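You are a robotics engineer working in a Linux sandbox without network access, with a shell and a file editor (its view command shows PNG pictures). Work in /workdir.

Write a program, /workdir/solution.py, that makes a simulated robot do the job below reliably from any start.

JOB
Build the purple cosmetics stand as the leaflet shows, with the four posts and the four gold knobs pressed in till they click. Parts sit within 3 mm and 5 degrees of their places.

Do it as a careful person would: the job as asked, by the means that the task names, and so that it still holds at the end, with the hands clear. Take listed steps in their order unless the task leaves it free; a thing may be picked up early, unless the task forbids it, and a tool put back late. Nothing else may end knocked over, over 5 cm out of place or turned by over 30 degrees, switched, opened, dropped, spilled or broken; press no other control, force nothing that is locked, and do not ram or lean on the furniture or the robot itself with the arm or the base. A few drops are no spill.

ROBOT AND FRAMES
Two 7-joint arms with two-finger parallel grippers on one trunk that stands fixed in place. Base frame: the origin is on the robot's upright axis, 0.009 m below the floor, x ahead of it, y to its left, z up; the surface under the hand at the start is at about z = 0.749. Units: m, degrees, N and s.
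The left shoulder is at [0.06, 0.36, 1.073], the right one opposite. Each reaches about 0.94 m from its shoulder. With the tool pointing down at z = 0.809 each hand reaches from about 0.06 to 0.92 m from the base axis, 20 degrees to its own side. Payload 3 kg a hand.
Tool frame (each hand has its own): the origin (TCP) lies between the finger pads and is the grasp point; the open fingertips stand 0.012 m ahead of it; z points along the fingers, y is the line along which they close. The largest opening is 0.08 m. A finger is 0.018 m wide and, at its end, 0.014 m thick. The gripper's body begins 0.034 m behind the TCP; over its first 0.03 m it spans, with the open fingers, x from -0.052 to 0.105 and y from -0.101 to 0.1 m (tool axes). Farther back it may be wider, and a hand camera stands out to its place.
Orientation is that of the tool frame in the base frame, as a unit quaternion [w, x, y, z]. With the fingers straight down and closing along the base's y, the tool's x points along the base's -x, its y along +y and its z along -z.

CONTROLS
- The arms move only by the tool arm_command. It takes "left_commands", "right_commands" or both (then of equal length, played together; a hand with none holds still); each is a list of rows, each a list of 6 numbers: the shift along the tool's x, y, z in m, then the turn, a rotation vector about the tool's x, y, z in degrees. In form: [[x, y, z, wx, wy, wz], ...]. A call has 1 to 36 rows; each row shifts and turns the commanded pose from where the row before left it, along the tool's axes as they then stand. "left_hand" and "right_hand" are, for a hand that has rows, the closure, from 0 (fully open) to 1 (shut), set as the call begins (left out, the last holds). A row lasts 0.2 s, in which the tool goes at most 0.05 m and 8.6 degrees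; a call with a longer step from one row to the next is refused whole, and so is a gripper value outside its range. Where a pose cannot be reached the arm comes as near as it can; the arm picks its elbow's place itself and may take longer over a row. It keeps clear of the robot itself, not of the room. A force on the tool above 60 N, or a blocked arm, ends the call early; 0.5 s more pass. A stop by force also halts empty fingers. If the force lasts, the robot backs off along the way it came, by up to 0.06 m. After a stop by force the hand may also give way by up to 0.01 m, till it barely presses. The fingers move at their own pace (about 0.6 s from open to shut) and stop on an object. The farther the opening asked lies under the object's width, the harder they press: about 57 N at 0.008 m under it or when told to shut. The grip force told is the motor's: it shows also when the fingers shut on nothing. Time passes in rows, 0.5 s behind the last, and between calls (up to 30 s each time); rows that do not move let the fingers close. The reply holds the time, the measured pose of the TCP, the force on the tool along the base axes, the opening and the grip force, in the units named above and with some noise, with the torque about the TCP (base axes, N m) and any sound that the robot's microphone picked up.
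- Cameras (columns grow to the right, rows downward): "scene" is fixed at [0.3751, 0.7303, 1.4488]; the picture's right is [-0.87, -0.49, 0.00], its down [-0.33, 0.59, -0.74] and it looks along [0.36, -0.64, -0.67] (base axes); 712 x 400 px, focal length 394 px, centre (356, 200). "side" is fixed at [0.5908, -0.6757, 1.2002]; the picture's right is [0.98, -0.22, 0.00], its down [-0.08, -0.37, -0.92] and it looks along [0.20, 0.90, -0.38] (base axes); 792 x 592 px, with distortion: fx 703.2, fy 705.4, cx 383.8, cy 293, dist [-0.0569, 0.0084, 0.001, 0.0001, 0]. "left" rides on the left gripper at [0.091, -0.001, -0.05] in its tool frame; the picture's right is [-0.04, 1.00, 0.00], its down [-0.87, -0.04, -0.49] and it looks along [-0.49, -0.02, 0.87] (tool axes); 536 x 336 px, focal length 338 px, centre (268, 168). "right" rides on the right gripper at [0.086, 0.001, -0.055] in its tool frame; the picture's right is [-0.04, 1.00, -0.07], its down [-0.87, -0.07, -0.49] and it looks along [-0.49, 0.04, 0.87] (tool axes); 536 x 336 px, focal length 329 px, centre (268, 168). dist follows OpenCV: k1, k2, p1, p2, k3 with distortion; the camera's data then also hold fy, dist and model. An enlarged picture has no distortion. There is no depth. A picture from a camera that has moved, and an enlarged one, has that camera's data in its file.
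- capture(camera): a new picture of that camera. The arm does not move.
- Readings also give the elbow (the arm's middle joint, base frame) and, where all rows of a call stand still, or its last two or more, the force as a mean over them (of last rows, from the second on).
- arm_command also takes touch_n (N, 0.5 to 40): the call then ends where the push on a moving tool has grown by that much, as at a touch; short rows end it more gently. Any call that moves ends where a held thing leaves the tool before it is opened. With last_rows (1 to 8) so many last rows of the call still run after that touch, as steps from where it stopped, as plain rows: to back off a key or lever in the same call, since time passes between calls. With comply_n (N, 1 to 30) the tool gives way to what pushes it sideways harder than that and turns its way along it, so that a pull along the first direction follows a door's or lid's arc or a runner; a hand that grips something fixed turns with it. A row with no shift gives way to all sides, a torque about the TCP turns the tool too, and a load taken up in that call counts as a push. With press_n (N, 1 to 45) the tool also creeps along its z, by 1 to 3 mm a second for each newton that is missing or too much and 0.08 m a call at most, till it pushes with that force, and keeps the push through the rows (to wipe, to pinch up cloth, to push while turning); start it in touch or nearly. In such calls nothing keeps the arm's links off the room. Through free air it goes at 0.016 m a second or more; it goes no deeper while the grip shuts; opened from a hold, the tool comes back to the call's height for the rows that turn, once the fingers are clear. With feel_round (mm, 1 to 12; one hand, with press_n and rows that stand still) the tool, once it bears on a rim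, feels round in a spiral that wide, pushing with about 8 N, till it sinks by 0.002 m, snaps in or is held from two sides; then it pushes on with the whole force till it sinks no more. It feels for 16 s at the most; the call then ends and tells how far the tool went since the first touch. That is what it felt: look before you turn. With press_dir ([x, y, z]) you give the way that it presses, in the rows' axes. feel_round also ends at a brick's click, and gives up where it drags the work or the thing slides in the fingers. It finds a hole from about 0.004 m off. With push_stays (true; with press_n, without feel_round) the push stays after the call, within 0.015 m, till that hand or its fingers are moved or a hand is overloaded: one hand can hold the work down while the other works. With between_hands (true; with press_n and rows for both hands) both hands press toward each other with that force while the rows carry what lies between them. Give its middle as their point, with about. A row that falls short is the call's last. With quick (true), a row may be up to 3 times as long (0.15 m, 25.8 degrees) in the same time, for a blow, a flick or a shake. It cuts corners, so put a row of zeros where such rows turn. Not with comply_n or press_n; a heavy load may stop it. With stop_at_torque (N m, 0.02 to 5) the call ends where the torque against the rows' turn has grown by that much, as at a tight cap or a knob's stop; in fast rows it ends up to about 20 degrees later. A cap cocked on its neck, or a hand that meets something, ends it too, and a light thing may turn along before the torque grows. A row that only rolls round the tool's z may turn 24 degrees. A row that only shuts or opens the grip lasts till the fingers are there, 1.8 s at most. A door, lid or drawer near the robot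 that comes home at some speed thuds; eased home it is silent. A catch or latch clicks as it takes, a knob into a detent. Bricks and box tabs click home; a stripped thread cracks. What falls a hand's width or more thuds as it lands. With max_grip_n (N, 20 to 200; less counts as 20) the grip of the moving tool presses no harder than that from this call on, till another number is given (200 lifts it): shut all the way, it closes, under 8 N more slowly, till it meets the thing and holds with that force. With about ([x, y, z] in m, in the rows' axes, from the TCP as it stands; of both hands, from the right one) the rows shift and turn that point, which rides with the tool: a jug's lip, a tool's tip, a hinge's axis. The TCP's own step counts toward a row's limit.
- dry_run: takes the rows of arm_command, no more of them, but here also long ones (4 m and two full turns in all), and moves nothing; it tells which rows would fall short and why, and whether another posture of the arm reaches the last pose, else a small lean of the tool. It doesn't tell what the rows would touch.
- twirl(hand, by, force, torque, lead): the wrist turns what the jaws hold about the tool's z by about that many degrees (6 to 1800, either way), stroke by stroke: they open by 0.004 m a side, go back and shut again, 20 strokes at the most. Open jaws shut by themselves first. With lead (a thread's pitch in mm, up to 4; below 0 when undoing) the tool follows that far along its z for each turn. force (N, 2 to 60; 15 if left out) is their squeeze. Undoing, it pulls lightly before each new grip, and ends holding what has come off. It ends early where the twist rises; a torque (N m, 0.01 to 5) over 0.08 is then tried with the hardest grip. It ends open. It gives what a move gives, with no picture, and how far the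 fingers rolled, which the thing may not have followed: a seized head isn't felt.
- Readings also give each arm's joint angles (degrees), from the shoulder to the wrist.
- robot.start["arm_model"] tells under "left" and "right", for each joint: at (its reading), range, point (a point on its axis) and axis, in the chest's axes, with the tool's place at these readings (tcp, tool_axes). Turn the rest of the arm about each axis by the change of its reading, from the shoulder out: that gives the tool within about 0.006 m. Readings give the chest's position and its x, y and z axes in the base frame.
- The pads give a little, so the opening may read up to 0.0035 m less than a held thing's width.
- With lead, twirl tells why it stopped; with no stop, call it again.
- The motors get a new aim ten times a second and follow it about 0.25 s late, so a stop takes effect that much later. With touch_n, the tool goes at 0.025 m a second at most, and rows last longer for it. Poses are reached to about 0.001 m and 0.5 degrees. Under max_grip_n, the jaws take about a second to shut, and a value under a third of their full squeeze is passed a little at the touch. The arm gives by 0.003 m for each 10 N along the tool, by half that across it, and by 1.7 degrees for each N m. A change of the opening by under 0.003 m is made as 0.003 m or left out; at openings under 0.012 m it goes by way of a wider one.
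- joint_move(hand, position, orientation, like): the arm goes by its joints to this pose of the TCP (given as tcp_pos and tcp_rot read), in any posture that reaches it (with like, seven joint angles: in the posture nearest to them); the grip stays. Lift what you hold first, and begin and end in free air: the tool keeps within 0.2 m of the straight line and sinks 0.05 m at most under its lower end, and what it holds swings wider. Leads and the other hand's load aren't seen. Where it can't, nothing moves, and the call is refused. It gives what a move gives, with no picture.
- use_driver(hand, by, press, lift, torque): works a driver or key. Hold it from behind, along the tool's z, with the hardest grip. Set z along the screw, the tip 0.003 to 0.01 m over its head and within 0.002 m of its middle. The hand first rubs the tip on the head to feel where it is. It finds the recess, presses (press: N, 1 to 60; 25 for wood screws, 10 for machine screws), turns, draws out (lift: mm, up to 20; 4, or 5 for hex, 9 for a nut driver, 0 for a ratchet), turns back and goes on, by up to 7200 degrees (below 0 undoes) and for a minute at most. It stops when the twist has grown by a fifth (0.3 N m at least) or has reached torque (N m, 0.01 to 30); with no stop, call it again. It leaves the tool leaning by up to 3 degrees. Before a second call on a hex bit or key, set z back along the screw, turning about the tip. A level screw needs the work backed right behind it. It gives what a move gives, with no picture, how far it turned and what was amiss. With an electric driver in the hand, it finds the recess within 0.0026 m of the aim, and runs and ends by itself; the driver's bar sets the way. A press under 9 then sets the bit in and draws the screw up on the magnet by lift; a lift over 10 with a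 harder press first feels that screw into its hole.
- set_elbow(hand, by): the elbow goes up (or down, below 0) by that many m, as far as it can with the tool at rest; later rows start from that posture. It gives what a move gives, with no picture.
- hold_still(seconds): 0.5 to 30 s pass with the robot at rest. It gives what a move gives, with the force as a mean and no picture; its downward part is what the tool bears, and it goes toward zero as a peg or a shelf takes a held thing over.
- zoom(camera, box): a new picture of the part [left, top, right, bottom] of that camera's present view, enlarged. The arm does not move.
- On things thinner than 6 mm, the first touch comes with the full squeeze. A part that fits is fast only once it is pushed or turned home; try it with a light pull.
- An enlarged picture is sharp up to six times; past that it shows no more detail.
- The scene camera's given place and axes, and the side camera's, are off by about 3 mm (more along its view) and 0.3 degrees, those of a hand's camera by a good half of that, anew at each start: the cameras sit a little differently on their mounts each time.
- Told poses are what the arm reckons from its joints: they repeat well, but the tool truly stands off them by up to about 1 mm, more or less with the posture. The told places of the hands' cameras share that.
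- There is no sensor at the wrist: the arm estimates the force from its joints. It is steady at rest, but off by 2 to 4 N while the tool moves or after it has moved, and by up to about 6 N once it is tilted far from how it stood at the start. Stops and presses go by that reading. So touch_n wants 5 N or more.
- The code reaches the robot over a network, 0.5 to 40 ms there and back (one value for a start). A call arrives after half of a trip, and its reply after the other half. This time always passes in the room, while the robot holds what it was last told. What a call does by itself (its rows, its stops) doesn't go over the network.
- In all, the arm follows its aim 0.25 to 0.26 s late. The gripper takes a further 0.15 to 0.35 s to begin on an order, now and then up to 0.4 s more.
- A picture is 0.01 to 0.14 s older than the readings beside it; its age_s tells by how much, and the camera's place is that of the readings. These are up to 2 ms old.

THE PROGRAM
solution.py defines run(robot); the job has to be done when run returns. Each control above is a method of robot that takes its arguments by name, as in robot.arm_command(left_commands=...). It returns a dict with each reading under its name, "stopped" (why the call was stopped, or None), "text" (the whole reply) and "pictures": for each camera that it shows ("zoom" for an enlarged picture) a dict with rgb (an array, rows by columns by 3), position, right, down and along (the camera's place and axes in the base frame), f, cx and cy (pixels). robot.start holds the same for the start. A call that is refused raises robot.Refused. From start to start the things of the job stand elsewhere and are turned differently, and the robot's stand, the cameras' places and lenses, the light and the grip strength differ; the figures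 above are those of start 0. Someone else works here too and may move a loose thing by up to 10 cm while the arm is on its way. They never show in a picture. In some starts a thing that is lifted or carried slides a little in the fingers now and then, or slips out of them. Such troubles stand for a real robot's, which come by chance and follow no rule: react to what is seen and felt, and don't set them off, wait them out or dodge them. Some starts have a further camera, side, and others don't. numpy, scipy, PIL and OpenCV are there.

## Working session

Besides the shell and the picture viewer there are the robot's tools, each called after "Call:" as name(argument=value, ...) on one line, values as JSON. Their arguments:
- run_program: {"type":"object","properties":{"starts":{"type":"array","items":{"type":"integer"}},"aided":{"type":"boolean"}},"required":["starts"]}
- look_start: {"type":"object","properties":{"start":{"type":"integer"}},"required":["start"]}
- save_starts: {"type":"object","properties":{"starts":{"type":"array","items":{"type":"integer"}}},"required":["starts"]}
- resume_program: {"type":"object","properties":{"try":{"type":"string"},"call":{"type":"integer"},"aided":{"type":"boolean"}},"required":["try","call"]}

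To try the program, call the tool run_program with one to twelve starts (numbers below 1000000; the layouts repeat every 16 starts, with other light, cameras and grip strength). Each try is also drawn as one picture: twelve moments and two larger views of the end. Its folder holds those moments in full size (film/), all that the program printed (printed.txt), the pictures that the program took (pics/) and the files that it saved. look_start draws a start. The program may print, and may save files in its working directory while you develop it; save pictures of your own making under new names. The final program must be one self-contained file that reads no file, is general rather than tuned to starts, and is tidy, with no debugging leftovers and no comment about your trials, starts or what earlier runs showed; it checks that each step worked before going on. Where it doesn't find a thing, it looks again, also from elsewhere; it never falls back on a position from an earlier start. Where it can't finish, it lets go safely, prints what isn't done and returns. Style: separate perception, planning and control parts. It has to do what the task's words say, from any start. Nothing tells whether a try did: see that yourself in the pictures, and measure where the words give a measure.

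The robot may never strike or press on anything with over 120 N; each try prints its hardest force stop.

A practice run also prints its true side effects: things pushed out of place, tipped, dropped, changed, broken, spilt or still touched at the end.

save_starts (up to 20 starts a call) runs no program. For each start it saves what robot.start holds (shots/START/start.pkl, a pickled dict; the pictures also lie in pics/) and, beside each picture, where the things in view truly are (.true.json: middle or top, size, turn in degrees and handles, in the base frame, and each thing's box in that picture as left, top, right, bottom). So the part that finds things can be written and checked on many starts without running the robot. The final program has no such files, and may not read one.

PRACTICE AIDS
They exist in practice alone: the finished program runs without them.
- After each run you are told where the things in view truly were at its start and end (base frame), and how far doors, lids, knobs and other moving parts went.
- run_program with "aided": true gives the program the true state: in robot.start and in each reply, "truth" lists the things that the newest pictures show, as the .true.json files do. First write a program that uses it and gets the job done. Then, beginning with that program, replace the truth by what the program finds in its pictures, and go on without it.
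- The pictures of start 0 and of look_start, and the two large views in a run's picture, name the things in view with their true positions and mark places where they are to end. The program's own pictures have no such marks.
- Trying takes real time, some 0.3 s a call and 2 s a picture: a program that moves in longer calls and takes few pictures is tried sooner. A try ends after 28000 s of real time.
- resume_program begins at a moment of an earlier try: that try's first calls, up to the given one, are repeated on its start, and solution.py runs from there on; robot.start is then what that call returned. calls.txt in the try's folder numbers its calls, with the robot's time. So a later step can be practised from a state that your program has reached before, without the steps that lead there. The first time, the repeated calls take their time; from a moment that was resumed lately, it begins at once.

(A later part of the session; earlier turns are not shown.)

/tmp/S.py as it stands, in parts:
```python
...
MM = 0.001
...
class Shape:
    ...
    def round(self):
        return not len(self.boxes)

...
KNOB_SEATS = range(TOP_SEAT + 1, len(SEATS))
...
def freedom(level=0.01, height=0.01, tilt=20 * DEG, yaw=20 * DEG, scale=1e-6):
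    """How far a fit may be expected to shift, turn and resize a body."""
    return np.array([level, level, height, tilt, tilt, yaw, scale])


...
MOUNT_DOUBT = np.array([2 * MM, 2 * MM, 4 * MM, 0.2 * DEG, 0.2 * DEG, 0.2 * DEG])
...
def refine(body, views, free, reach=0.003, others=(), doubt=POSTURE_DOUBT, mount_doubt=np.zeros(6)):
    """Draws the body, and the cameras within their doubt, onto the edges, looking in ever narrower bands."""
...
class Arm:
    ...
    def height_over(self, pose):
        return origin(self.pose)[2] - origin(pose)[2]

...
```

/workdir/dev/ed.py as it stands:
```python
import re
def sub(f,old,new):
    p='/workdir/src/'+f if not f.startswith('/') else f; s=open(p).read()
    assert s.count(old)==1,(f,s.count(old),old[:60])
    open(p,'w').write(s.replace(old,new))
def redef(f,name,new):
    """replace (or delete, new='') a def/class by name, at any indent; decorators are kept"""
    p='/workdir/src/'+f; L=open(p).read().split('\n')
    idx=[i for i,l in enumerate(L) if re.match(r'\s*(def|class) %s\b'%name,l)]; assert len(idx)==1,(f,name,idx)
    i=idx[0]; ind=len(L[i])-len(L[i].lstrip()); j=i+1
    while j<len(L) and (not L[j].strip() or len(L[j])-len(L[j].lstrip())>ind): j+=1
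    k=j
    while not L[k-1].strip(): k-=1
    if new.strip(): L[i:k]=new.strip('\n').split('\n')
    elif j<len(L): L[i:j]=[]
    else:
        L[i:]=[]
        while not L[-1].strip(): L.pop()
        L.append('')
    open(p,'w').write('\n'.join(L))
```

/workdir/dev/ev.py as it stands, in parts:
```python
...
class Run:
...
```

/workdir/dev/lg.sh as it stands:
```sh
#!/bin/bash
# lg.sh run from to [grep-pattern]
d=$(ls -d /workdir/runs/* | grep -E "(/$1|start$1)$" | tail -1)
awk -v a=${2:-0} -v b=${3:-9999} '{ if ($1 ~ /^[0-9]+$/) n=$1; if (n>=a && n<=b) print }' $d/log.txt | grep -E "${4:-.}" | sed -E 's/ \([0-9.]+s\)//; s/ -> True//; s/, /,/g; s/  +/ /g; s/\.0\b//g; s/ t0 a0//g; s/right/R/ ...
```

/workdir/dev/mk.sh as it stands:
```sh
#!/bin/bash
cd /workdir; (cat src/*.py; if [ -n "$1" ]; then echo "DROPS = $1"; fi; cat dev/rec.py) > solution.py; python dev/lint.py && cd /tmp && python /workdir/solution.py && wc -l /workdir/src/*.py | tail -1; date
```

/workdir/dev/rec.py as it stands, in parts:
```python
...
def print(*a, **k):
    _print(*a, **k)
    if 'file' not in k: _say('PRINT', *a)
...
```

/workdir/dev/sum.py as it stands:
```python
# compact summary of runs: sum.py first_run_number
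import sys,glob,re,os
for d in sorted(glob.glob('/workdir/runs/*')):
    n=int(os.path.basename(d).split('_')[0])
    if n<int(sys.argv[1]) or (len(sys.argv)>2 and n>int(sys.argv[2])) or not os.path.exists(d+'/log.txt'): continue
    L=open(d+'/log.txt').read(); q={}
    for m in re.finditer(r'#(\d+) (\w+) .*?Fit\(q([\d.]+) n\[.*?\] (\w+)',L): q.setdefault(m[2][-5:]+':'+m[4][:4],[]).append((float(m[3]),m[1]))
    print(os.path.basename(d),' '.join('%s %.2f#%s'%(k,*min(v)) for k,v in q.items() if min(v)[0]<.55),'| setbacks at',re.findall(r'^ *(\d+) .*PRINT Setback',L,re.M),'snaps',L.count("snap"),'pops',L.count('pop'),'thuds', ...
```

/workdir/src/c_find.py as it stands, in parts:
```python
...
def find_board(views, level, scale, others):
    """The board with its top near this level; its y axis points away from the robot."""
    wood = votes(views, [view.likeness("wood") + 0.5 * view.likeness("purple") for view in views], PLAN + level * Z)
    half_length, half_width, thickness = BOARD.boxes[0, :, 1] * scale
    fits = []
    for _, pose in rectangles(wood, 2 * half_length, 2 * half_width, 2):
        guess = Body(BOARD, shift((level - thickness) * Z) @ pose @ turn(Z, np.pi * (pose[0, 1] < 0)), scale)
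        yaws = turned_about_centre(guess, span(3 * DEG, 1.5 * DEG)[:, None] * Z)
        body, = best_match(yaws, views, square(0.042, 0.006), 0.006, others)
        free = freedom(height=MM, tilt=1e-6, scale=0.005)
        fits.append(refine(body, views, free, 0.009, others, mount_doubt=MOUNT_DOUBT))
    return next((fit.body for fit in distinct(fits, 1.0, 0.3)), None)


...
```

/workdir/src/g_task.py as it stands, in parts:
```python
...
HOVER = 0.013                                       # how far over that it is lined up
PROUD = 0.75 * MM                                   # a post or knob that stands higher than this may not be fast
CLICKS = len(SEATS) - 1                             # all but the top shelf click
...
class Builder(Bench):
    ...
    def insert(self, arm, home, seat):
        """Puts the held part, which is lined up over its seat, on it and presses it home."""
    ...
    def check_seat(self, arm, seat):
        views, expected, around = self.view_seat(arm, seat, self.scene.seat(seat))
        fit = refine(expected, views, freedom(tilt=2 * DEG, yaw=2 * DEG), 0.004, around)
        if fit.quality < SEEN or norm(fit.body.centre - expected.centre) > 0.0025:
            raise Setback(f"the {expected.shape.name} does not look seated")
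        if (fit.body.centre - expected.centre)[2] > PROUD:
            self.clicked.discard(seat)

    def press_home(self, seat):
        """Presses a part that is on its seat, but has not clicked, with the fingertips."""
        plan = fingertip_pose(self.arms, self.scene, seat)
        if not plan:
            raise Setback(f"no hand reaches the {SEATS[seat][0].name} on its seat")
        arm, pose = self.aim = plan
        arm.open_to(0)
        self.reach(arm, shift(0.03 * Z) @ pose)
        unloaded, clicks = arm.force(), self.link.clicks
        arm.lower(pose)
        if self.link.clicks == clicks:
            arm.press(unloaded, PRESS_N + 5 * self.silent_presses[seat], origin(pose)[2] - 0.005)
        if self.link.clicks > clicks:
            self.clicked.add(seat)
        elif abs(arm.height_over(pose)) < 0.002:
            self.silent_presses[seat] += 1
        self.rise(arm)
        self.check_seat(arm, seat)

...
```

```bash
cd /workdir; cp -r src bak/src_ctx6; cd dev; python - <<'E'
from ed import *
sub('c_find.py','''        free = freedom(height=MM, tilt=1e-6, scale=0.005)
        fits.append(refine(body, views, free, 0.009, others, mount_doubt=MOUNT_DOUBT))
''','''        fits.append(refine(body, views, freedom(height=MM, tilt=1e-6), 0.009, others, mount_doubt=MOUNT_DOUBT))
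''')
sub('g_task.py','''        if (fit.body.centre - expected.centre)[2] > PROUD:''','''        if seat in KNOB_SEATS and (fit.body.centre - expected.centre)[2] > PROUD:''')
sub('g_task.py','''# a post or knob that stands higher than this may not be fast''','''# a knob that stands higher than this may not be fast''')
sub('g_task.py','''elif abs(arm.height_over(pose)) < 0.002:''','''elif abs(arm.height_over(pose)) < 0.0035:''')
E
cat > /tmp/t6.py <<'E'
import sys; sys.path.insert(0,'/workdir/dev')
from ev import *
for d in sorted(glob.glob('/workdir/runs/0[23]*')):
    n=os.path.basename(d)
    if n<'026' or not os.path.exists(d+'/events.pkl'): continue
    r=Run(n); out=[]
    for i,e in enumerate(r.events[:4]):
        if e[0]=='find_board':
            a=r[i]; b=find_board(*a)
            q=refine(b,a[0],freedom(height=MM,tilt=1e-6),0.003,a[3],mount_doubt=MOUNT_DOUBT).quality if b else 0
            out.append('%.4f q%.2f %s'%(a[2],q,(b.centre*1000).round(1) if b else None))
    print(n,*out,flush=True)
E
timeout 550 python /tmp/t6.py
```

```text
026_start2 0.9596 q0.65 [766.8 -50.9 743.4] 0.9373 q0.75 [765.5 -52.3 744.1]
026_start4 0.9590 q0.66 [745.   79.5 753.4] 0.9449 q0.77 [743.3  74.6 754.9]
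026_start5 1.0268 q0.68 [769.3 -97.1 753.8] 1.0322 q0.71 [768.7 -98.7 752.8]
026_start6 1.0212 q0.67 [765.4 -23.7 742.4] 1.0255 q0.67 [764.8 -24.2 741.6]
026_start7 0.9991 q0.81 [ 720.9 -226.6  748. ] 1.0023 q0.81 [ 720.4 -227.5  747.5]
026_start8 0.9917 q0.77 [775.5  57.1 747.4] 0.9982 q0.77 [776.6  57.5 745.2]
027_start10 0.9589 q0.77 [709.1  19.4 741.9] 0.9629 q0.77 [708.   19.7 741.3]
027_start11 0.9755 q0.71 [772.7 -52.3 734.7] 0.9696 q0.70 [771.9 -53.3 738.7]
027_start13 1.0270 q0.75 [747.8 -71.8 746.3] 1.0277 q0.77 [748.2 -71.7 747.9]
027_start14 0.9929 q0.69 [764.3 -79.2 755.5] 0.9969 q0.68 [764.  -81.2 753.9]
027_start15 0.9764 q0.76 [738.4 -98.9 747.2] 0.9779 q0.76 [738.9 -98.6 746.3]
027_start7 1.0002 q0.81 [ 721.2 -226.8  747.5] 1.0020 q0.81 [ 720.4 -227.1  748.2]
027_start9 1.0374 q0.75 [722.6 -65.6 752.3] 1.0387 q0.75 [722.4 -65.6 751.5]
028_start2 0.9567 q0.68 [765.8 -51.9 744.2] 0.9371 q0.74 [765.4 -52.5 744. ]
028_start5 1.0267 q0.71 [769.2 -98.7 753.6] 1.0323 q0.71 [768.9 -98.7 752.9]
028_start7 0.9985 q0.81 [ 721.5 -226.6  748.2] 1.0012 q0.82 [ 720.6 -227.4  748. ]
028_start8 0.9911 q0.74 [772.6  61.1 748. ] 0.9986 q0.78 [776.7  57.8 745.3]
029_start10 0.9600 q0.77 [708.8  19.2 741.6] 0.9641 q0.78 [707.8  19.5 741.1]
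029_start11 0.9726 q0.70 [772.3 -52.6 735.7] 0.9681 q0.69 [771.7 -53.5 739.1]
029_start12 1.0198 q0.62 [ 733.5 -174.7  757.7] 1.0241 q0.64 [ 732.8 -174.4  757.1]
029_start3 1.0222 q0.77 [734.6 120.1 748.8] 1.0261 q0.76 [734.4 119.9 747.7]
029_start6 1.0229 q0.68 [764.9 -23.8 742.1] 1.0268 q0.68 [764.4 -24.3 741.5]
030_start113 1.0216 q0.66 [756.4  34.  756.7] 1.0252 q0.68 [756.1  34.4 756.5]
030_start121 1.0359 q0.75 [722.7 -65.9 755.6] 1.0391 q0.76 [722.9 -62.2 751.8]
030_start124 1.0225 q0.61 [ 733.8 -174.8  754.8] 1.0243 q0.62 [ 733.8 -175.   755.9]
030_start128 0.9579 q0.76 [748.2  92.3 754.3] 0.9584 q0.76 [748.3  92.1 755.3]
030_start129 1.0209 q0.78 [756.5  33.9 760.1] 1.0280 q0.79 [756.   34.4 757.8]
```

```bash
cd /workdir; pkill -f dropsim; sleep 1; wc -l /tmp/dk.txt /tmp/dp.txt; grep FAIL /tmp/dk.txt /tmp/dp.txt; dev/mk.sh
```

```text
  36 /tmp/dk.txt
  36 /tmp/dp.txt
  72 total
/tmp/dk.txt:31 k FAIL 14s t90 gap0 board[-62, -17] r0.72 nudgeS/l0/20mm <no hand can take a knob as it lies>
/tmp/dp.txt:6 p FAIL 5s t90 gap1 board[47, 105] r0.80 nudgeS/l0/40mm nudgeP/l0/23mm <no hand can take a post as it lies>
  2335 total
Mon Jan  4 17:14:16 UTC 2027
```

Call:
run_program(starts=[113,128,193,289])

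```text
start 113: the program ran to its end; ended at 902 s after 479 calls; force stops 0; side effects: none; picture: runs/034_start113/film.png
truly, at the start (base frame, m): bottom shelf middle [0.727, 0.003, 0.781], turned 174.0 degrees; top shelf middle [0.737, 0.257, 0.781], turned -153.0 degrees; stand post middle [0.787, -0.109, 0.84], turned -15.0 degrees; stand post middle [0.83, -0.108, 0.84], turned 179.0 degrees; stand post middle [0.791, -0.18, 0.84], turned -59.0 degrees; stand post middle [0.861, -0.192, 0.84], turned -56.0 degrees; post knob middle [0.603, 0.113, 0.777], turned 137.0 degrees; post knob middle [0.943, -0.271, 0.761], turned -60.0 degrees; post knob middle [0.787, -0.325, 0.761], turned 5.0 degrees; post knob middle [0.625, -0.213, 0.777], turned -77.0 degrees; stand board middle [0.756, 0.034, 0.763], turned -84.0 degrees
truly, at the end (base frame, m): bottom shelf middle [0.727, 0.004, 0.781], turned 174.0 degrees; top shelf middle [0.727, 0.004, 0.906], turned 175.0 degrees; stand post middle [0.637, 0.07, 0.857], turned 28.0 degrees; stand post middle [0.818, -0.063, 0.857], turned -172.0 degrees; stand post middle [0.626, -0.044, 0.857], turned -46.0 degrees; stand post middle [0.829, 0.052, 0.857], turned -86.0 degrees; post knob middle [0.626, -0.044, 0.935], turned 146.0 degrees; post knob middle [0.829, 0.052, 0.935], turned 3.0 degrees; post knob middle [0.818, -0.063, 0.935], turned 20.0 degrees; post knob middle [0.637, 0.07, 0.935], turned -127.0 degrees
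The stand is built.

start 128: the program ran to its end; ended at 1163 s after 585 calls; force stops 0; side effects: none; picture: runs/034_start128/film.png
truly, at the start (base frame, m): bottom shelf middle [0.747, 0.085, 0.778], turned 98.0 degrees; top shelf middle [0.662, 0.362, 0.776], turned 146.0 degrees; stand post middle [0.767, -0.038, 0.833], turned 163.0 degrees; stand post middle [0.843, -0.051, 0.833], turned 30.0 degrees; stand post middle [0.784, -0.105, 0.833], turned -14.0 degrees; stand post middle [0.856, -0.091, 0.833], turned 120.0 degrees; post knob middle [0.775, -0.161, 0.774], turned 152.0 degrees; post knob middle [0.898, -0.19, 0.76], turned -170.0 degrees; post knob middle [0.604, 0.097, 0.774], turned -69.0 degrees; post knob middle [0.663, -0.014, 0.774], turned 154.0 degrees; stand board middle [0.748, 0.092, 0.761], turned -83.0 degrees
truly, at the end (base frame, m): bottom shelf middle [0.669, 0.089, 0.778], turned 97.0 degrees; top shelf middle [0.669, 0.089, 0.895], turned -83.0 degrees; stand post middle [0.604, 0.171, 0.849], turned -170.0 degrees; stand post middle [0.71, 0.185, 0.849], turned 26.0 degrees; stand post middle [0.627, -0.007, 0.849], turned -5.0 degrees; stand post middle [0.734, 0.006, 0.849], turned 155.0 degrees; post knob middle [0.734, 0.006, 0.922], turned 137.0 degrees; post knob middle [0.71, 0.185, 0.922], turned -148.0 degrees; post knob middle [0.627, -0.007, 0.922], turned -76.0 degrees; post knob middle [0.604, 0.171, 0.922], turned -127.0 degrees
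Setback: the knob is not where it was.
The stand is built.

start 193: the program ran to its end; ended at 988 s after 506 calls; force stops 0; side effects: none; picture: runs/034_start193/film.png
truly, at the start (base frame, m): bottom shelf middle [0.727, 0.003, 0.781], turned 174.0 degrees; top shelf middle [0.737, 0.257, 0.781], turned -153.0 degrees; stand post middle [0.787, -0.109, 0.84], turned -15.0 degrees; stand post middle [0.83, -0.108, 0.84], turned 179.0 degrees; stand post middle [0.791, -0.18, 0.84], turned -59.0 degrees; stand post middle [0.861, -0.192, 0.84], turned -56.0 degrees; post knob middle [0.603, 0.113, 0.777], turned 137.0 degrees; post knob middle [0.941, -0.264, 0.761], turned -27.0 degrees; post knob middle [0.795, -0.315, 0.761], turned 27.0 degrees; post knob middle [0.625, -0.213, 0.777], turned -77.0 degrees; stand board middle [0.756, 0.034, 0.763], turned -84.0 degrees
truly, at the end (base frame, m): bottom shelf middle [0.729, 0.003, 0.781], turned 175.0 degrees; top shelf middle [0.729, 0.003, 0.906], turned 175.0 degrees; stand post middle [0.638, 0.07, 0.857], turned 51.0 degrees; stand post middle [0.82, -0.063, 0.857], turned -172.0 degrees; stand post middle [0.627, -0.045, 0.857], turned -47.0 degrees; stand post middle [0.83, 0.052, 0.857], turned 0.0 degrees; post knob middle [0.627, -0.045, 0.935], turned 145.0 degrees; post knob middle [0.83, 0.052, 0.935], turned -17.0 degrees; post knob middle [0.82, -0.063, 0.935], turned 23.0 degrees; post knob middle [0.638, 0.07, 0.935], turned -130.0 degrees
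Setback: the post slipped out of the right hand.
The stand is built.

start 289: the program ran to its end; ended at 1275 s after 605 calls; force stops 0; side effects: none; picture: runs/034_start289/film.png
truly, at the start (base frame, m): bottom shelf middle [0.727, 0.003, 0.781], turned 174.0 degrees; top shelf middle [0.737, 0.257, 0.781], turned -153.0 degrees; stand post middle [0.787, -0.109, 0.84], turned -15.0 degrees; stand post middle [0.83, -0.108, 0.84], turned 179.0 degrees; stand post middle [0.791, -0.18, 0.84], turned -59.0 degrees; stand post middle [0.861, -0.192, 0.84], turned -56.0 degrees; post knob middle [0.603, 0.113, 0.777], turned 137.0 degrees; post knob middle [0.937, -0.26, 0.761], turned -11.0 degrees; post knob middle [0.783, -0.283, 0.762], turned -9.0 degrees; post knob middle [0.625, -0.213, 0.777], turned -77.0 degrees; stand board middle [0.756, 0.034, 0.763], turned -84.0 degrees
truly, at the end (base frame, m): bottom shelf middle [0.727, 0.005, 0.781], turned 174.0 degrees; top shelf middle [0.727, 0.006, 0.906], turned 174.0 degrees; stand post middle [0.637, 0.073, 0.857], turned 27.0 degrees; stand post middle [0.816, -0.062, 0.857], turned -173.0 degrees; stand post middle [0.624, -0.041, 0.857], turned -47.0 degrees; stand post middle [0.829, 0.052, 0.857], turned -87.0 degrees; post knob middle [0.624, -0.041, 0.935], turned 146.0 degrees; post knob middle [0.829, 0.052, 0.935], turned 135.0 degrees; post knob middle [0.816, -0.062, 0.935], turned -160.0 degrees; post knob middle [0.637, 0.073, 0.935], turned -128.0 degrees
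Setback: the top shelf slipped out of the left hand.
The stand is built.
```

```bash
cd /workdir; python dev/sum.py 34; W=200 dev/lg.sh 034_start128 0 9999 | grep -B8 -A6 'PRINT Setback' | cut -c1-200
```

```text
034_start113 _hand:knob 0.44#58 | setbacks at [] snaps 8 pops 0 thuds 0 feel 0 tip 3 setdown 0 cpu ['93']
034_start128 track:knob 0.33#25 | setbacks at ['92'] snaps 8 pops 0 thuds 0 feel 0 tip 3 setdown 3 cpu ['195']
034_start193 _hand:knob 0.50#77 | setbacks at ['157'] snaps 8 pops 0 thuds 0 feel 0 tip 3 setdown 0 cpu ['115']
034_start289 osely:knob 0.26#131 track:bott 0.51#56 | setbacks at ['226'] snaps 8 pops 0 thuds 0 feel 0 tip 3 setdown 2 cpu ['269']
 89 234.2 -> knob@[666.6,-123.8,772.8]
 89 234.2 prepare_site 
 89 234.2 #22 building_sites -> 
 89 234.2 #23 plan_transfer bottom shelf@[746.7,86.2,776.6] t0 a97.7 -> Transfer(c5.07 L bottom shelf@[746.7,86.2,776.6] t0 a97.7 hold[0,0,23] pitch0 op20 grasp P[746.7,86.2,784.3] l0 y7.7 goal [667,8
 89 234.2 #24 plan_transfer knob@[603.9,98.1,772.8] -> Transfer(c1.14 R knob@[603.9,98.1,772.8] hold[0,0,16] pitch0 op37 grasp P[603.9,98.1,777.3] l0 y82.5 goal [750,-240,748] seat None)
 89 234.2 fetch Transfer(c1.14 R knob@[603.9,98.1,772.8] hold[0,0,16] pitch0 op37 grasp P[603.9,98.1,777.3] l0 y82.5 goal [750,-240,748] seat None)
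 91 267.3 travel R P[603.9,98.1,837.3] l0 y82.5
 92 267.3 #25 track knob@[603.9,98.1,772.8] -> Fit(q0.33 n[238] knob@[596.3,110.9,772.8] t0 a-142.5)
 92 267.3 PRINT Setback: the knob is not where it was.
 93 270.4 survey 
 95 277.5 travel R P[448.9,88.7,1180.5] l11.8 y-3.5
 98 283.2 travel L P[430.7,434,1177.7] l12.9 y-21.3
 100 288.5 travel R P[670.2,-337.4,1091.3] l11.8 y56.5
 101 288.5 #27 track board@[748.2,92.4,754.6] t0 a-83.2 -> Fit(q0.83 n[256,181,235,299] board@[748.1,92.2,754.6] t0 a-83.2)
 101 288.5 #26 find_stand -> Scene(bottom shelf@[747.1,85.8,776.6] t0 a97.8 seated[] home[]
```

View /workdir/runs/034_start289/film.png

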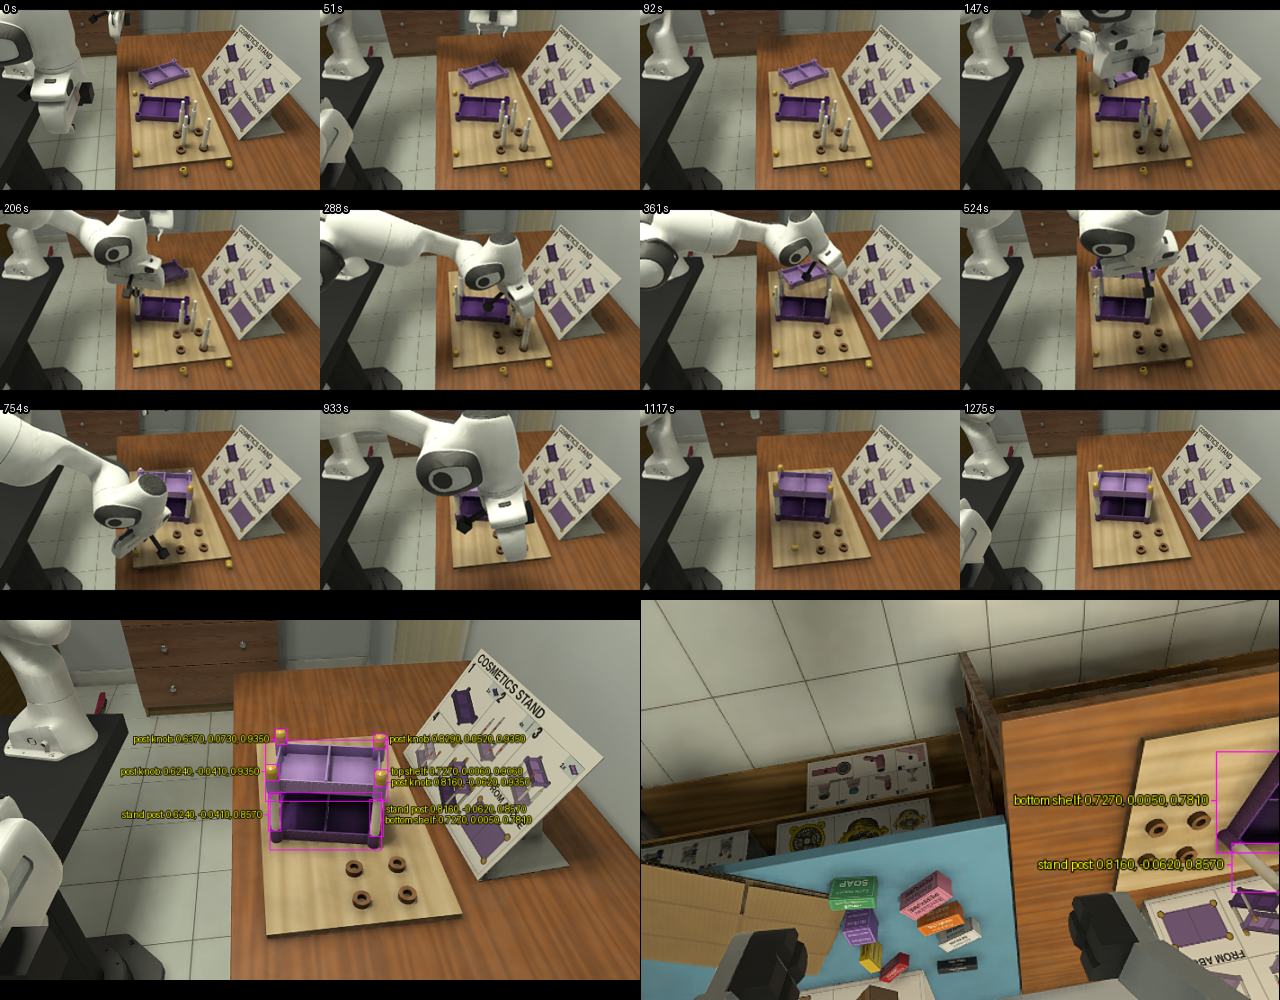

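Call:
run_program(starts=[1600,1601,1602,1603,1604,1605,1606,1607])

```text
start 1600: the program ran to its end; ended at 1060 s after 532 calls; force stops 0; side effects: none; picture: runs/035_start1600/film.png
truly, at the start (base frame, m): bottom shelf middle [0.747, 0.085, 0.778], turned 98.0 degrees; top shelf middle [0.662, 0.362, 0.776], turned 146.0 degrees; stand post middle [0.767, -0.038, 0.833], turned 163.0 degrees; stand post middle [0.843, -0.051, 0.833], turned 30.0 degrees; stand post middle [0.784, -0.105, 0.833], turned -14.0 degrees; stand post middle [0.856, -0.091, 0.833], turned 120.0 degrees; post knob middle [0.775, -0.161, 0.774], turned 152.0 degrees; post knob middle [0.898, -0.19, 0.76], turned -170.0 degrees; post knob middle [0.604, 0.097, 0.774], turned -69.0 degrees; post knob middle [0.663, -0.014, 0.774], turned 154.0 degrees; stand board middle [0.748, 0.092, 0.761], turned -83.0 degrees
truly, at the end (base frame, m): bottom shelf middle [0.669, 0.084, 0.778], turned 98.0 degrees; top shelf middle [0.669, 0.084, 0.895], turned -82.0 degrees; stand post middle [0.603, 0.166, 0.849], turned -169.0 degrees; stand post middle [0.71, 0.181, 0.849], turned 27.0 degrees; stand post middle [0.629, -0.013, 0.849], turned -3.0 degrees; stand post middle [0.735, 0.003, 0.849], turned 155.0 degrees; post knob middle [0.735, 0.003, 0.922], turned 138.0 degrees; post knob middle [0.71, 0.181, 0.922], turned 124.0 degrees; post knob middle [0.629, -0.013, 0.922], turned -75.0 degrees; post knob middle [0.603, 0.166, 0.922], turned -137.0 degrees
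The stand is built.

start 1601: the program crashed; ended at 1230 s after 548 calls; force stops 0; side effects: none; picture: runs/035_start1601/film.png
truly, at the start (base frame, m): bottom shelf middle [0.727, 0.003, 0.781], turned 174.0 degrees; top shelf middle [0.737, 0.257, 0.781], turned -153.0 degrees; stand post middle [0.787, -0.109, 0.84], turned -15.0 degrees; stand post middle [0.83, -0.108, 0.84], turned 179.0 degrees; stand post middle [0.791, -0.18, 0.84], turned -59.0 degrees; stand post middle [0.861, -0.192, 0.84], turned -56.0 degrees; post knob middle [0.603, 0.113, 0.777], turned 137.0 degrees; post knob middle [0.919, -0.262, 0.761], turned 7.0 degrees; post knob middle [0.787, -0.299, 0.762], turned -23.0 degrees; post knob middle [0.625, -0.213, 0.777], turned -77.0 degrees; stand board middle [0.756, 0.034, 0.763], turned -84.0 degrees
truly, at the end (base frame, m): bottom shelf middle [0.727, 0.003, 0.781], turned 161.0 degrees; top shelf middle [0.728, 0.003, 0.906], turned 161.0 degrees; stand post middle [0.655, 0.089, 0.857], turned 17.0 degrees; stand post middle [0.8, -0.082, 0.857], turned 174.0 degrees; stand post middle [0.617, -0.02, 0.857], turned -56.0 degrees; stand post middle [0.837, 0.027, 0.857], turned -98.0 degrees; post knob middle [0.603, 0.113, 0.777], turned 137.0 degrees; post knob middle [0.919, -0.262, 0.761], turned 7.0 degrees; post knob middle [0.838, 0.026, 0.936], turned -72.0 degrees; post knob middle [0.625, -0.213, 0.777], turned -77.0 degrees; stand board middle [0.756, 0.034, 0.763], turned -84.0 degrees; stand leaflet middle [1.061, 0.073, 0.883], turned -80.0 degrees
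Setback: the left hand met something on its way to the top shelf.
Setback: the knob does not go onto its seat.
Setback: the knob does not go onto its seat.
Setback: the knob does not go onto its seat.
Setback: the knob does not go onto its seat.
Setback: the knob does not go onto its seat.
Setback: the knob does not go onto its seat.
Setback: there is nowhere to put the knob.
Not done; still to be put on and pressed home: 4 x knob.
Traceback (most recent call last):
  File "solution.py", line 2438, in run
    _B.append(_resumed(robot) if 'RESUME' in globals() else Builder(robot)); _B[0].build()
                                                                             ~~~~~~~~~~~^^
  File "solution.py", line 2328, in build
    steps[left] += 1 if self.attempt(self.step) else 3
                        ~~~~~~~~~~~~^^^^^^^^^^^
  File "solution.py", line 2308, in attempt
    action(*arguments)
    ~~~~~~^^^^^^^^^^^^
  File "solution.py", line 2258, in step
    self.survey()
    ~~~~~~~~~~~^^
  File "solution.py", line 2376, in g
    try: r = f(*a, **k)
             ~^^^^^^^^^
  File "solution.py", line 1960, in survey
    scene = find_stand(views, self.scene, held)
  File "solution.py", line 2376, in g
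    try: r = f(*a, **k)
             ~^^^^^^^^^
  File "solution.py", line 934, in find_stand
    fit = track(last.board, views, last.bodies(), freedom(height=1e-6, tilt=1e-6), reach=0.03)
  File "solution.py", line 2376, in g
    try: r = f(*a, **k)
             ~^^^^^^^^^
  File "solution.py", line 853, in track
    body, _ = search(body, views, square(reach, 0.002), 0.002, others)
              ~~~~~~^^^^^^^^^^^^^^^^^^^^^^^^^^^^^^^^^^^^^^^^^^^^^^^^^^
  File "solution.py", line 494, in search
    edge = outline(body, view, others, gap=max(3, 1.3 * pixels))
  File "solution.py", line 473, in outline
    local, tangent = body.shape.edges(eye, max(gap * size, 0.7 * MM), gap * size > 3.5 * MM)
    ^^^^^^^^^^^^^^
ValueError: not enough values to unpack (expected 2, got 0)

start 1602: the program ran to its end; ended at 953 s after 510 calls; force stops 0; side effects: none; picture: runs/035_start1602/film.png
truly, at the start (base frame, m): bottom shelf middle [0.76, -0.05, 0.765], turned -8.0 degrees; top shelf middle [0.757, 0.195, 0.765], turned 51.0 degrees; stand post middle [0.757, -0.203, 0.82], turned 166.0 degrees; stand post middle [0.809, -0.189, 0.82], turned -76.0 degrees; stand post middle [0.731, -0.276, 0.82], turned 26.0 degrees; stand post middle [0.82, -0.245, 0.82], turned 165.0 degrees; post knob middle [0.624, -0.165, 0.762], turned 52.0 degrees; post knob middle [0.621, -0.218, 0.762], turned 42.0 degrees; post knob middle [0.6, -0.019, 0.749], turned 93.0 degrees; post knob middle [0.63, -0.318, 0.749], turned -35.0 degrees; stand board middle [0.765, -0.053, 0.75], turned -93.0 degrees
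truly, at the end (base frame, m): bottom shelf middle [0.764, -0.049, 0.765], turned -7.0 degrees; top shelf middle [0.764, -0.049, 0.88], turned -6.0 degrees; stand post middle [0.67, -0.092, 0.835], turned 171.0 degrees; stand post middle [0.846, -0.112, 0.835], turned -114.0 degrees; stand post middle [0.682, 0.013, 0.835], turned 87.0 degrees; stand post middle [0.858, -0.007, 0.835], turned 133.0 degrees; post knob middle [0.846, -0.112, 0.907], turned -30.0 degrees; post knob middle [0.682, 0.013, 0.907], turned 26.0 degrees; post knob middle [0.858, -0.007, 0.907], turned 110.0 degrees; post knob middle [0.67, -0.092, 0.907], turned -49.0 degrees; perfume box middle [0.738, -0.686, 0.777], turned 145.0 degrees
Setback: the post slipped out of the right hand.
Setback: the top shelf slipped out of the left hand.
Setback: there is nowhere to put the knob.
The stand is built.

start 1603: the program ran to its end; ended at 1065 s after 522 calls; force stops 0; side effects: none; picture: runs/035_start1603/film.png
truly, at the start (base frame, m): bottom shelf middle [0.625, 0.167, 0.771], turned 23.0 degrees; top shelf middle [0.722, 0.376, 0.771], turned -177.0 degrees; stand post middle [0.723, -0.046, 0.831], turned 177.0 degrees; stand post middle [0.819, -0.059, 0.831], turned -32.0 degrees; stand post middle [0.757, -0.115, 0.831], turned 63.0 degrees; stand post middle [0.824, -0.09, 0.831], turned -61.0 degrees; post knob middle [0.588, 0.038, 0.767], turned 98.0 degrees; post knob middle [0.845, -0.244, 0.753], turned -137.0 degrees; post knob middle [0.662, 0.016, 0.767], turned -91.0 degrees; post knob middle [0.689, -0.259, 0.753], turned -152.0 degrees; stand board middle [0.735, 0.12, 0.754], turned -84.0 degrees
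truly, at the end (base frame, m): bottom shelf middle [0.656, 0.099, 0.771], turned -77.0 degrees; top shelf middle [0.656, 0.099, 0.897], turned -77.0 degrees; stand post middle [0.621, -0.008, 0.847], turned -171.0 degrees; stand post middle [0.691, 0.206, 0.847], turned -36.0 degrees; stand post middle [0.579, 0.18, 0.847], turned 88.0 degrees; stand post middle [0.733, 0.017, 0.847], turned -34.0 degrees; post knob middle [0.733, 0.017, 0.926], turned 89.0 degrees; post knob middle [0.691, 0.206, 0.926], turned -90.0 degrees; post knob middle [0.621, -0.008, 0.926], turned 4.0 degrees; post knob middle [0.579, 0.181, 0.926], turned -110.0 degrees
The stand is built.

start 1604: the program ran to its end; ended at 795 s after 448 calls; force stops 0; side effects: none; picture: runs/035_start1604/film.png
truly, at the start (base frame, m): bottom shelf middle [0.631, 0.05, 0.776], turned -160.0 degrees; top shelf middle [0.706, 0.328, 0.776], turned 98.0 degrees; stand post middle [0.735, -0.073, 0.831], turned 63.0 degrees; stand post middle [0.831, -0.07, 0.831], turned 91.0 degrees; stand post middle [0.743, -0.132, 0.831], turned 139.0 degrees; stand post middle [0.822, -0.157, 0.831], turned -78.0 degrees; post knob middle [0.556, 0.18, 0.758], turned -88.0 degrees; post knob middle [0.673, -0.235, 0.759], turned -33.0 degrees; post knob middle [0.871, -0.255, 0.759], turned -111.0 degrees; post knob middle [0.641, -0.171, 0.772], turned -163.0 degrees; stand board middle [0.743, 0.074, 0.76], turned -85.0 degrees
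truly, at the end (base frame, m): bottom shelf middle [0.681, 0.051, 0.776], turned 110.0 degrees; top shelf middle [0.681, 0.051, 0.891], turned -70.0 degrees; stand post middle [0.601, 0.116, 0.846], turned 115.0 degrees; stand post middle [0.7, 0.153, 0.846], turned 129.0 degrees; stand post middle [0.663, -0.05, 0.846], turned 152.0 degrees; stand post middle [0.762, -0.013, 0.846], turned -56.0 degrees; post knob middle [0.762, -0.013, 0.918], turned -155.0 degrees; post knob middle [0.601, 0.116, 0.918], turned 5.0 degrees; post knob middle [0.7, 0.153, 0.918], turned -75.0 degrees; post knob middle [0.663, -0.05, 0.918], turned -144.0 degrees
The stand is built.

start 1605: the program ran to its end; ended at 666 s after 392 calls; force stops 0; side effects: none; picture: runs/035_start1605/film.png
truly, at the start (base frame, m): bottom shelf middle [0.748, -0.117, 0.776], turned 83.0 degrees; top shelf middle [0.789, 0.087, 0.776], turned -179.0 degrees; stand post middle [0.752, -0.263, 0.836], turned 80.0 degrees; stand post middle [0.809, -0.285, 0.836], turned -77.0 degrees; stand post middle [0.739, -0.357, 0.836], turned 9.0 degrees; stand post middle [0.824, -0.366, 0.836], turned -34.0 degrees; post knob middle [0.661, -0.268, 0.772], turned 49.0 degrees; post knob middle [0.784, -0.372, 0.772], turned 135.0 degrees; post knob middle [0.703, -0.291, 0.772], turned -45.0 degrees; post knob middle [0.595, -0.3, 0.772], turned -165.0 degrees; stand board middle [0.769, -0.099, 0.759], turned -96.0 degrees
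truly, at the end (base frame, m): bottom shelf middle [0.75, -0.115, 0.776], turned 85.0 degrees; top shelf middle [0.75, -0.115, 0.902], turned -95.0 degrees; stand post middle [0.701, -0.013, 0.853], turned 134.0 degrees; stand post middle [0.798, -0.217, 0.853], turned -73.0 degrees; stand post middle [0.683, -0.206, 0.853], turned 29.0 degrees; stand post middle [0.816, -0.023, 0.853], turned -46.0 degrees; post knob middle [0.798, -0.217, 0.932], turned -1.0 degrees; post knob middle [0.816, -0.023, 0.932], turned 85.0 degrees; post knob middle [0.701, -0.013, 0.932], turned -27.0 degrees; post knob middle [0.683, -0.206, 0.932], turned -142.0 degrees
The stand is built.

start 1606: the program ran to its end; ended at 833 s after 456 calls; force stops 0; side effects: none; picture: runs/035_start1606/film.png
truly, at the start (base frame, m): bottom shelf middle [0.779, -0.004, 0.765], turned -92.0 degrees; top shelf middle [0.756, 0.225, 0.765], turned 20.0 degrees; stand post middle [0.771, -0.188, 0.825], turned -22.0 degrees; stand post middle [0.86, -0.206, 0.825], turned 152.0 degrees; stand post middle [0.761, -0.239, 0.825], turned -146.0 degrees; stand post middle [0.831, -0.249, 0.825], turned -59.0 degrees; post knob middle [0.678, -0.255, 0.761], turned 114.0 degrees; post knob middle [0.614, -0.12, 0.761], turned 75.0 degrees; post knob middle [0.598, -0.007, 0.761], turned 114.0 degrees; post knob middle [0.624, -0.305, 0.761], turned -62.0 degrees; stand board middle [0.764, -0.024, 0.748], turned -88.0 degrees
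truly, at the end (base frame, m): bottom shelf middle [0.721, -0.024, 0.765], turned -61.0 degrees; top shelf middle [0.721, -0.024, 0.891], turned -61.0 degrees; stand post middle [0.717, -0.136, 0.841], turned -13.0 degrees; stand post middle [0.818, -0.081, 0.841], turned 137.0 degrees; stand post middle [0.624, 0.033, 0.841], turned -115.0 degrees; stand post middle [0.725, 0.088, 0.841], turned -53.0 degrees; post knob middle [0.725, 0.088, 0.92], turned 46.0 degrees; post knob middle [0.717, -0.136, 0.92], turned 103.0 degrees; post knob middle [0.818, -0.081, 0.92], turned 76.0 degrees; post knob middle [0.624, 0.033, 0.92], turned -100.0 degrees
The stand is built.

start 1607: the program ran to its end; ended at 721 s after 406 calls; force stops 0; side effects: none; picture: runs/035_start1607/film.png
truly, at the start (base frame, m): bottom shelf middle [0.707, -0.26, 0.771], turned -30.0 degrees; top shelf middle [0.792, -0.035, 0.771], turned 146.0 degrees; stand post middle [0.669, -0.411, 0.829], turned 144.0 degrees; stand post middle [0.742, -0.388, 0.829], turned -13.0 degrees; stand post middle [0.667, -0.452, 0.829], turned 175.0 degrees; stand post middle [0.726, -0.459, 0.829], turned 116.0 degrees; post knob middle [0.577, -0.166, 0.767], turned -112.0 degrees; post knob middle [0.554, -0.538, 0.753], turned -12.0 degrees; post knob middle [0.663, -0.58, 0.753], turned 180.0 degrees; post knob middle [0.627, -0.482, 0.767], turned 27.0 degrees
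truly, at the end (base frame, m): bottom shelf middle [0.706, -0.26, 0.771], turned -31.0 degrees; top shelf middle [0.706, -0.26, 0.894], turned 149.0 degrees; stand post middle [0.758, -0.357, 0.846], turned 145.0 degrees; stand post middle [0.816, -0.261, 0.846], turned -48.0 degrees; stand post middle [0.654, -0.164, 0.846], turned -162.0 degrees; stand post middle [0.597, -0.26, 0.846], turned 85.0 degrees; post knob middle [0.654, -0.164, 0.922], turned -174.0 degrees; post knob middle [0.597, -0.26, 0.922], turned 40.0 degrees; post knob middle [0.816, -0.261, 0.922], turned -160.0 degrees; post knob middle [0.758, -0.357, 0.922], turned 41.0 degrees
Setback: the post slipped out of the right hand.
The stand is built.
```

```bash
cd /workdir; python dev/sum.py 35; W=190 dev/lg.sh 035_start1601 0 9999 'PRINT|fetch|insert|deliver|put_aside' | cut -c1-190
```

```text
035_start1600  | setbacks at [] snaps 8 pops 0 thuds 0 feel 0 tip 1 setdown 3 cpu ['162']
035_start1601 _hand:knob 0.48#115 | setbacks at ['207', '323', '354', '437', '468', '496', '535', '543'] snaps 4 pops 0 thuds 0 feel 6 tip 1 setdown 2 cpu ['235']
035_start1602 _hand:knob 0.44#68 | setbacks at ['65', '260', '335'] snaps 8 pops 0 thuds 0 feel 0 tip 1 setdown 0 cpu ['147']
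035_start1603 _hand:knob 0.50#85 | setbacks at [] snaps 8 pops 0 thuds 0 feel 0 tip 1 setdown 3 cpu ['164']
035_start1604  | setbacks at [] snaps 8 pops 0 thuds 0 feel 0 tip 2 setdown 1 cpu ['93']
035_start1605  | setbacks at [] snaps 8 pops 0 thuds 0 feel 0 tip 0 setdown 0 cpu ['63']
035_start1606  | setbacks at [] snaps 8 pops 0 thuds 0 feel 0 tip 1 setdown 1 cpu ['94']
035_start1607  | setbacks at ['137'] snaps 8 pops 0 thuds 0 feel 0 tip 0 setdown 0 cpu ['70']
 51 133.9 fetch Transfer(c0.00 R post@[790.9,-180.7,841] hold[0,0,127.3] pitch0 op27 grasp P[790.9,-180.7,892.4] l0 y60 goal [626,-45,781] seat 0)
 62 158.4 deliver R
 73 179.6 insert R P[625.3,-43.1,909.3] l0.1 y76.5 0
 85 193.5 fetch Transfer(c0.11 R post@[787.4,-109.2,841] hold[0,0,127.3] pitch0 op27 grasp P[787.4,-109.2,892.4] l0 y37.5 goal [637,71,781] seat 3)
 94 210 deliver R
 105 233.6 insert R P[637.4,72.3,908.2] l0.1 y84 3
 118 247.6 fetch Transfer(c0.19 R post@[830.2,-108,841] hold[0,0,127.3] pitch15 op27 grasp P[830.2,-108,892.4] l15 y22.5 goal [817,-63,781] seat 1)
 129 267.3 deliver R
 137 275.1 insert R P[817.5,-64,909] l14.9 y31 1
 148 287.4 fetch Transfer(c0.70 R post@[861.6,-192.4,841] hold[0,0,127.3] pitch30 op27 grasp P[861.6,-192.4,892.4] l30 y60 goal [829,50,781] seat 2)
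 156 305.1 deliver R
 167 329.3 insert R P[829.6,49.9,908.2] l30 y31.3 2
 202 383.6 fetch Transfer(c0.05 L top shelf@[737.1,256.7,781.4] t0 a26.9 hold[0,0,23] pitch0 op20 grasp P[737.1,256.7,788] l0 y-63.1 goal [727,3,890] seat 4)
 207 393.3 PRINT Setback: the L hand met something on its way to the top shelf.
 218 420 fetch Transfer(c0.16 L top shelf@[766.7,211,781.4] t0 a28.8 hold[0,0,23] pitch0 op20 grasp P[766.7,211,788] l0 y-61.2 goal [728,1,890] seat 4)
 230 465.6 deliver L
 239 478.6 insert L P[727.3,3.3,913.4] l0.1 y-96.1 4
 251 493.6 fetch Transfer(c6.43 R knob@[787.1,-299.2,763.6] t150.8 a119.5 hold[-6,0,10] pitch120 op39 grasp P[785,-295.6,768.5] l30.8 y119.5 goal [698,-214,776] seat None)
 262 542.7 deliver R
 296 607.2 fetch Transfer(c2.22 R knob@[699.1,-202.4,776.5] t89.9 a90.7 hold[-6,0,3] pitch60 op39 grasp P[699.2,-211.7,782.5] l29.9 y90.7 goal [627,-44,923] seat 5)
 307 630.3 deliver R
 315 644.5 insert R P[631.2,-47.4,927.1] l60 y136.6 5
 323 669.8 PRINT Setback: the knob does not go onto its seat.
 335 702.9 deliver R
 344 720.7 insert R P[623.4,-48.5,926.8] l61.2 y126.1 5
 354 748.1 PRINT Setback: the knob does not go onto its seat.
 365 781.1 deliver R
 373 796.6 put_aside R
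 408 872.8 fetch Transfer(c5.59 R knob@[701.8,-195.5,776.6] t89.9 a89.8 hold[-8.5,0,3] pitch60 op39 grasp P[701.8,-204.9,785.1] l29.9 y89.8 goal [807,-82,923] seat 6)
 417 899.3 deliver R
 427 914.9 insert R P[808.8,-91.4,926.3] l60.1 y100 6
 437 942.3 PRINT Setback: the knob does not go onto its seat.
 448 976 deliver R
 458 1000.9 insert R P[623.8,-45.2,927.4] l60 y144.9 5
 468 1028.3 PRINT Setback: the knob does not go onto its seat.
 477 1054.1 deliver R
 486 1070.8 insert R P[798.9,-103.9,926.6] l59.9 y87.6 6
 496 1098.2 PRINT Setback: the knob does not go onto its seat.
 507 1131.1 deliver R
 525 1155 insert R P[824.5,27.7,927.4] l60.1 y-38.1 7
 535 1183 PRINT Setback: the knob does not go onto its seat.
 542 1209.2 put_aside R
 543 1216.7 PRINT Setback: there is nowhere to put the knob.
 548 1230.1 PRINT Not done; still to be put on and pressed home: 4 x knob.
```

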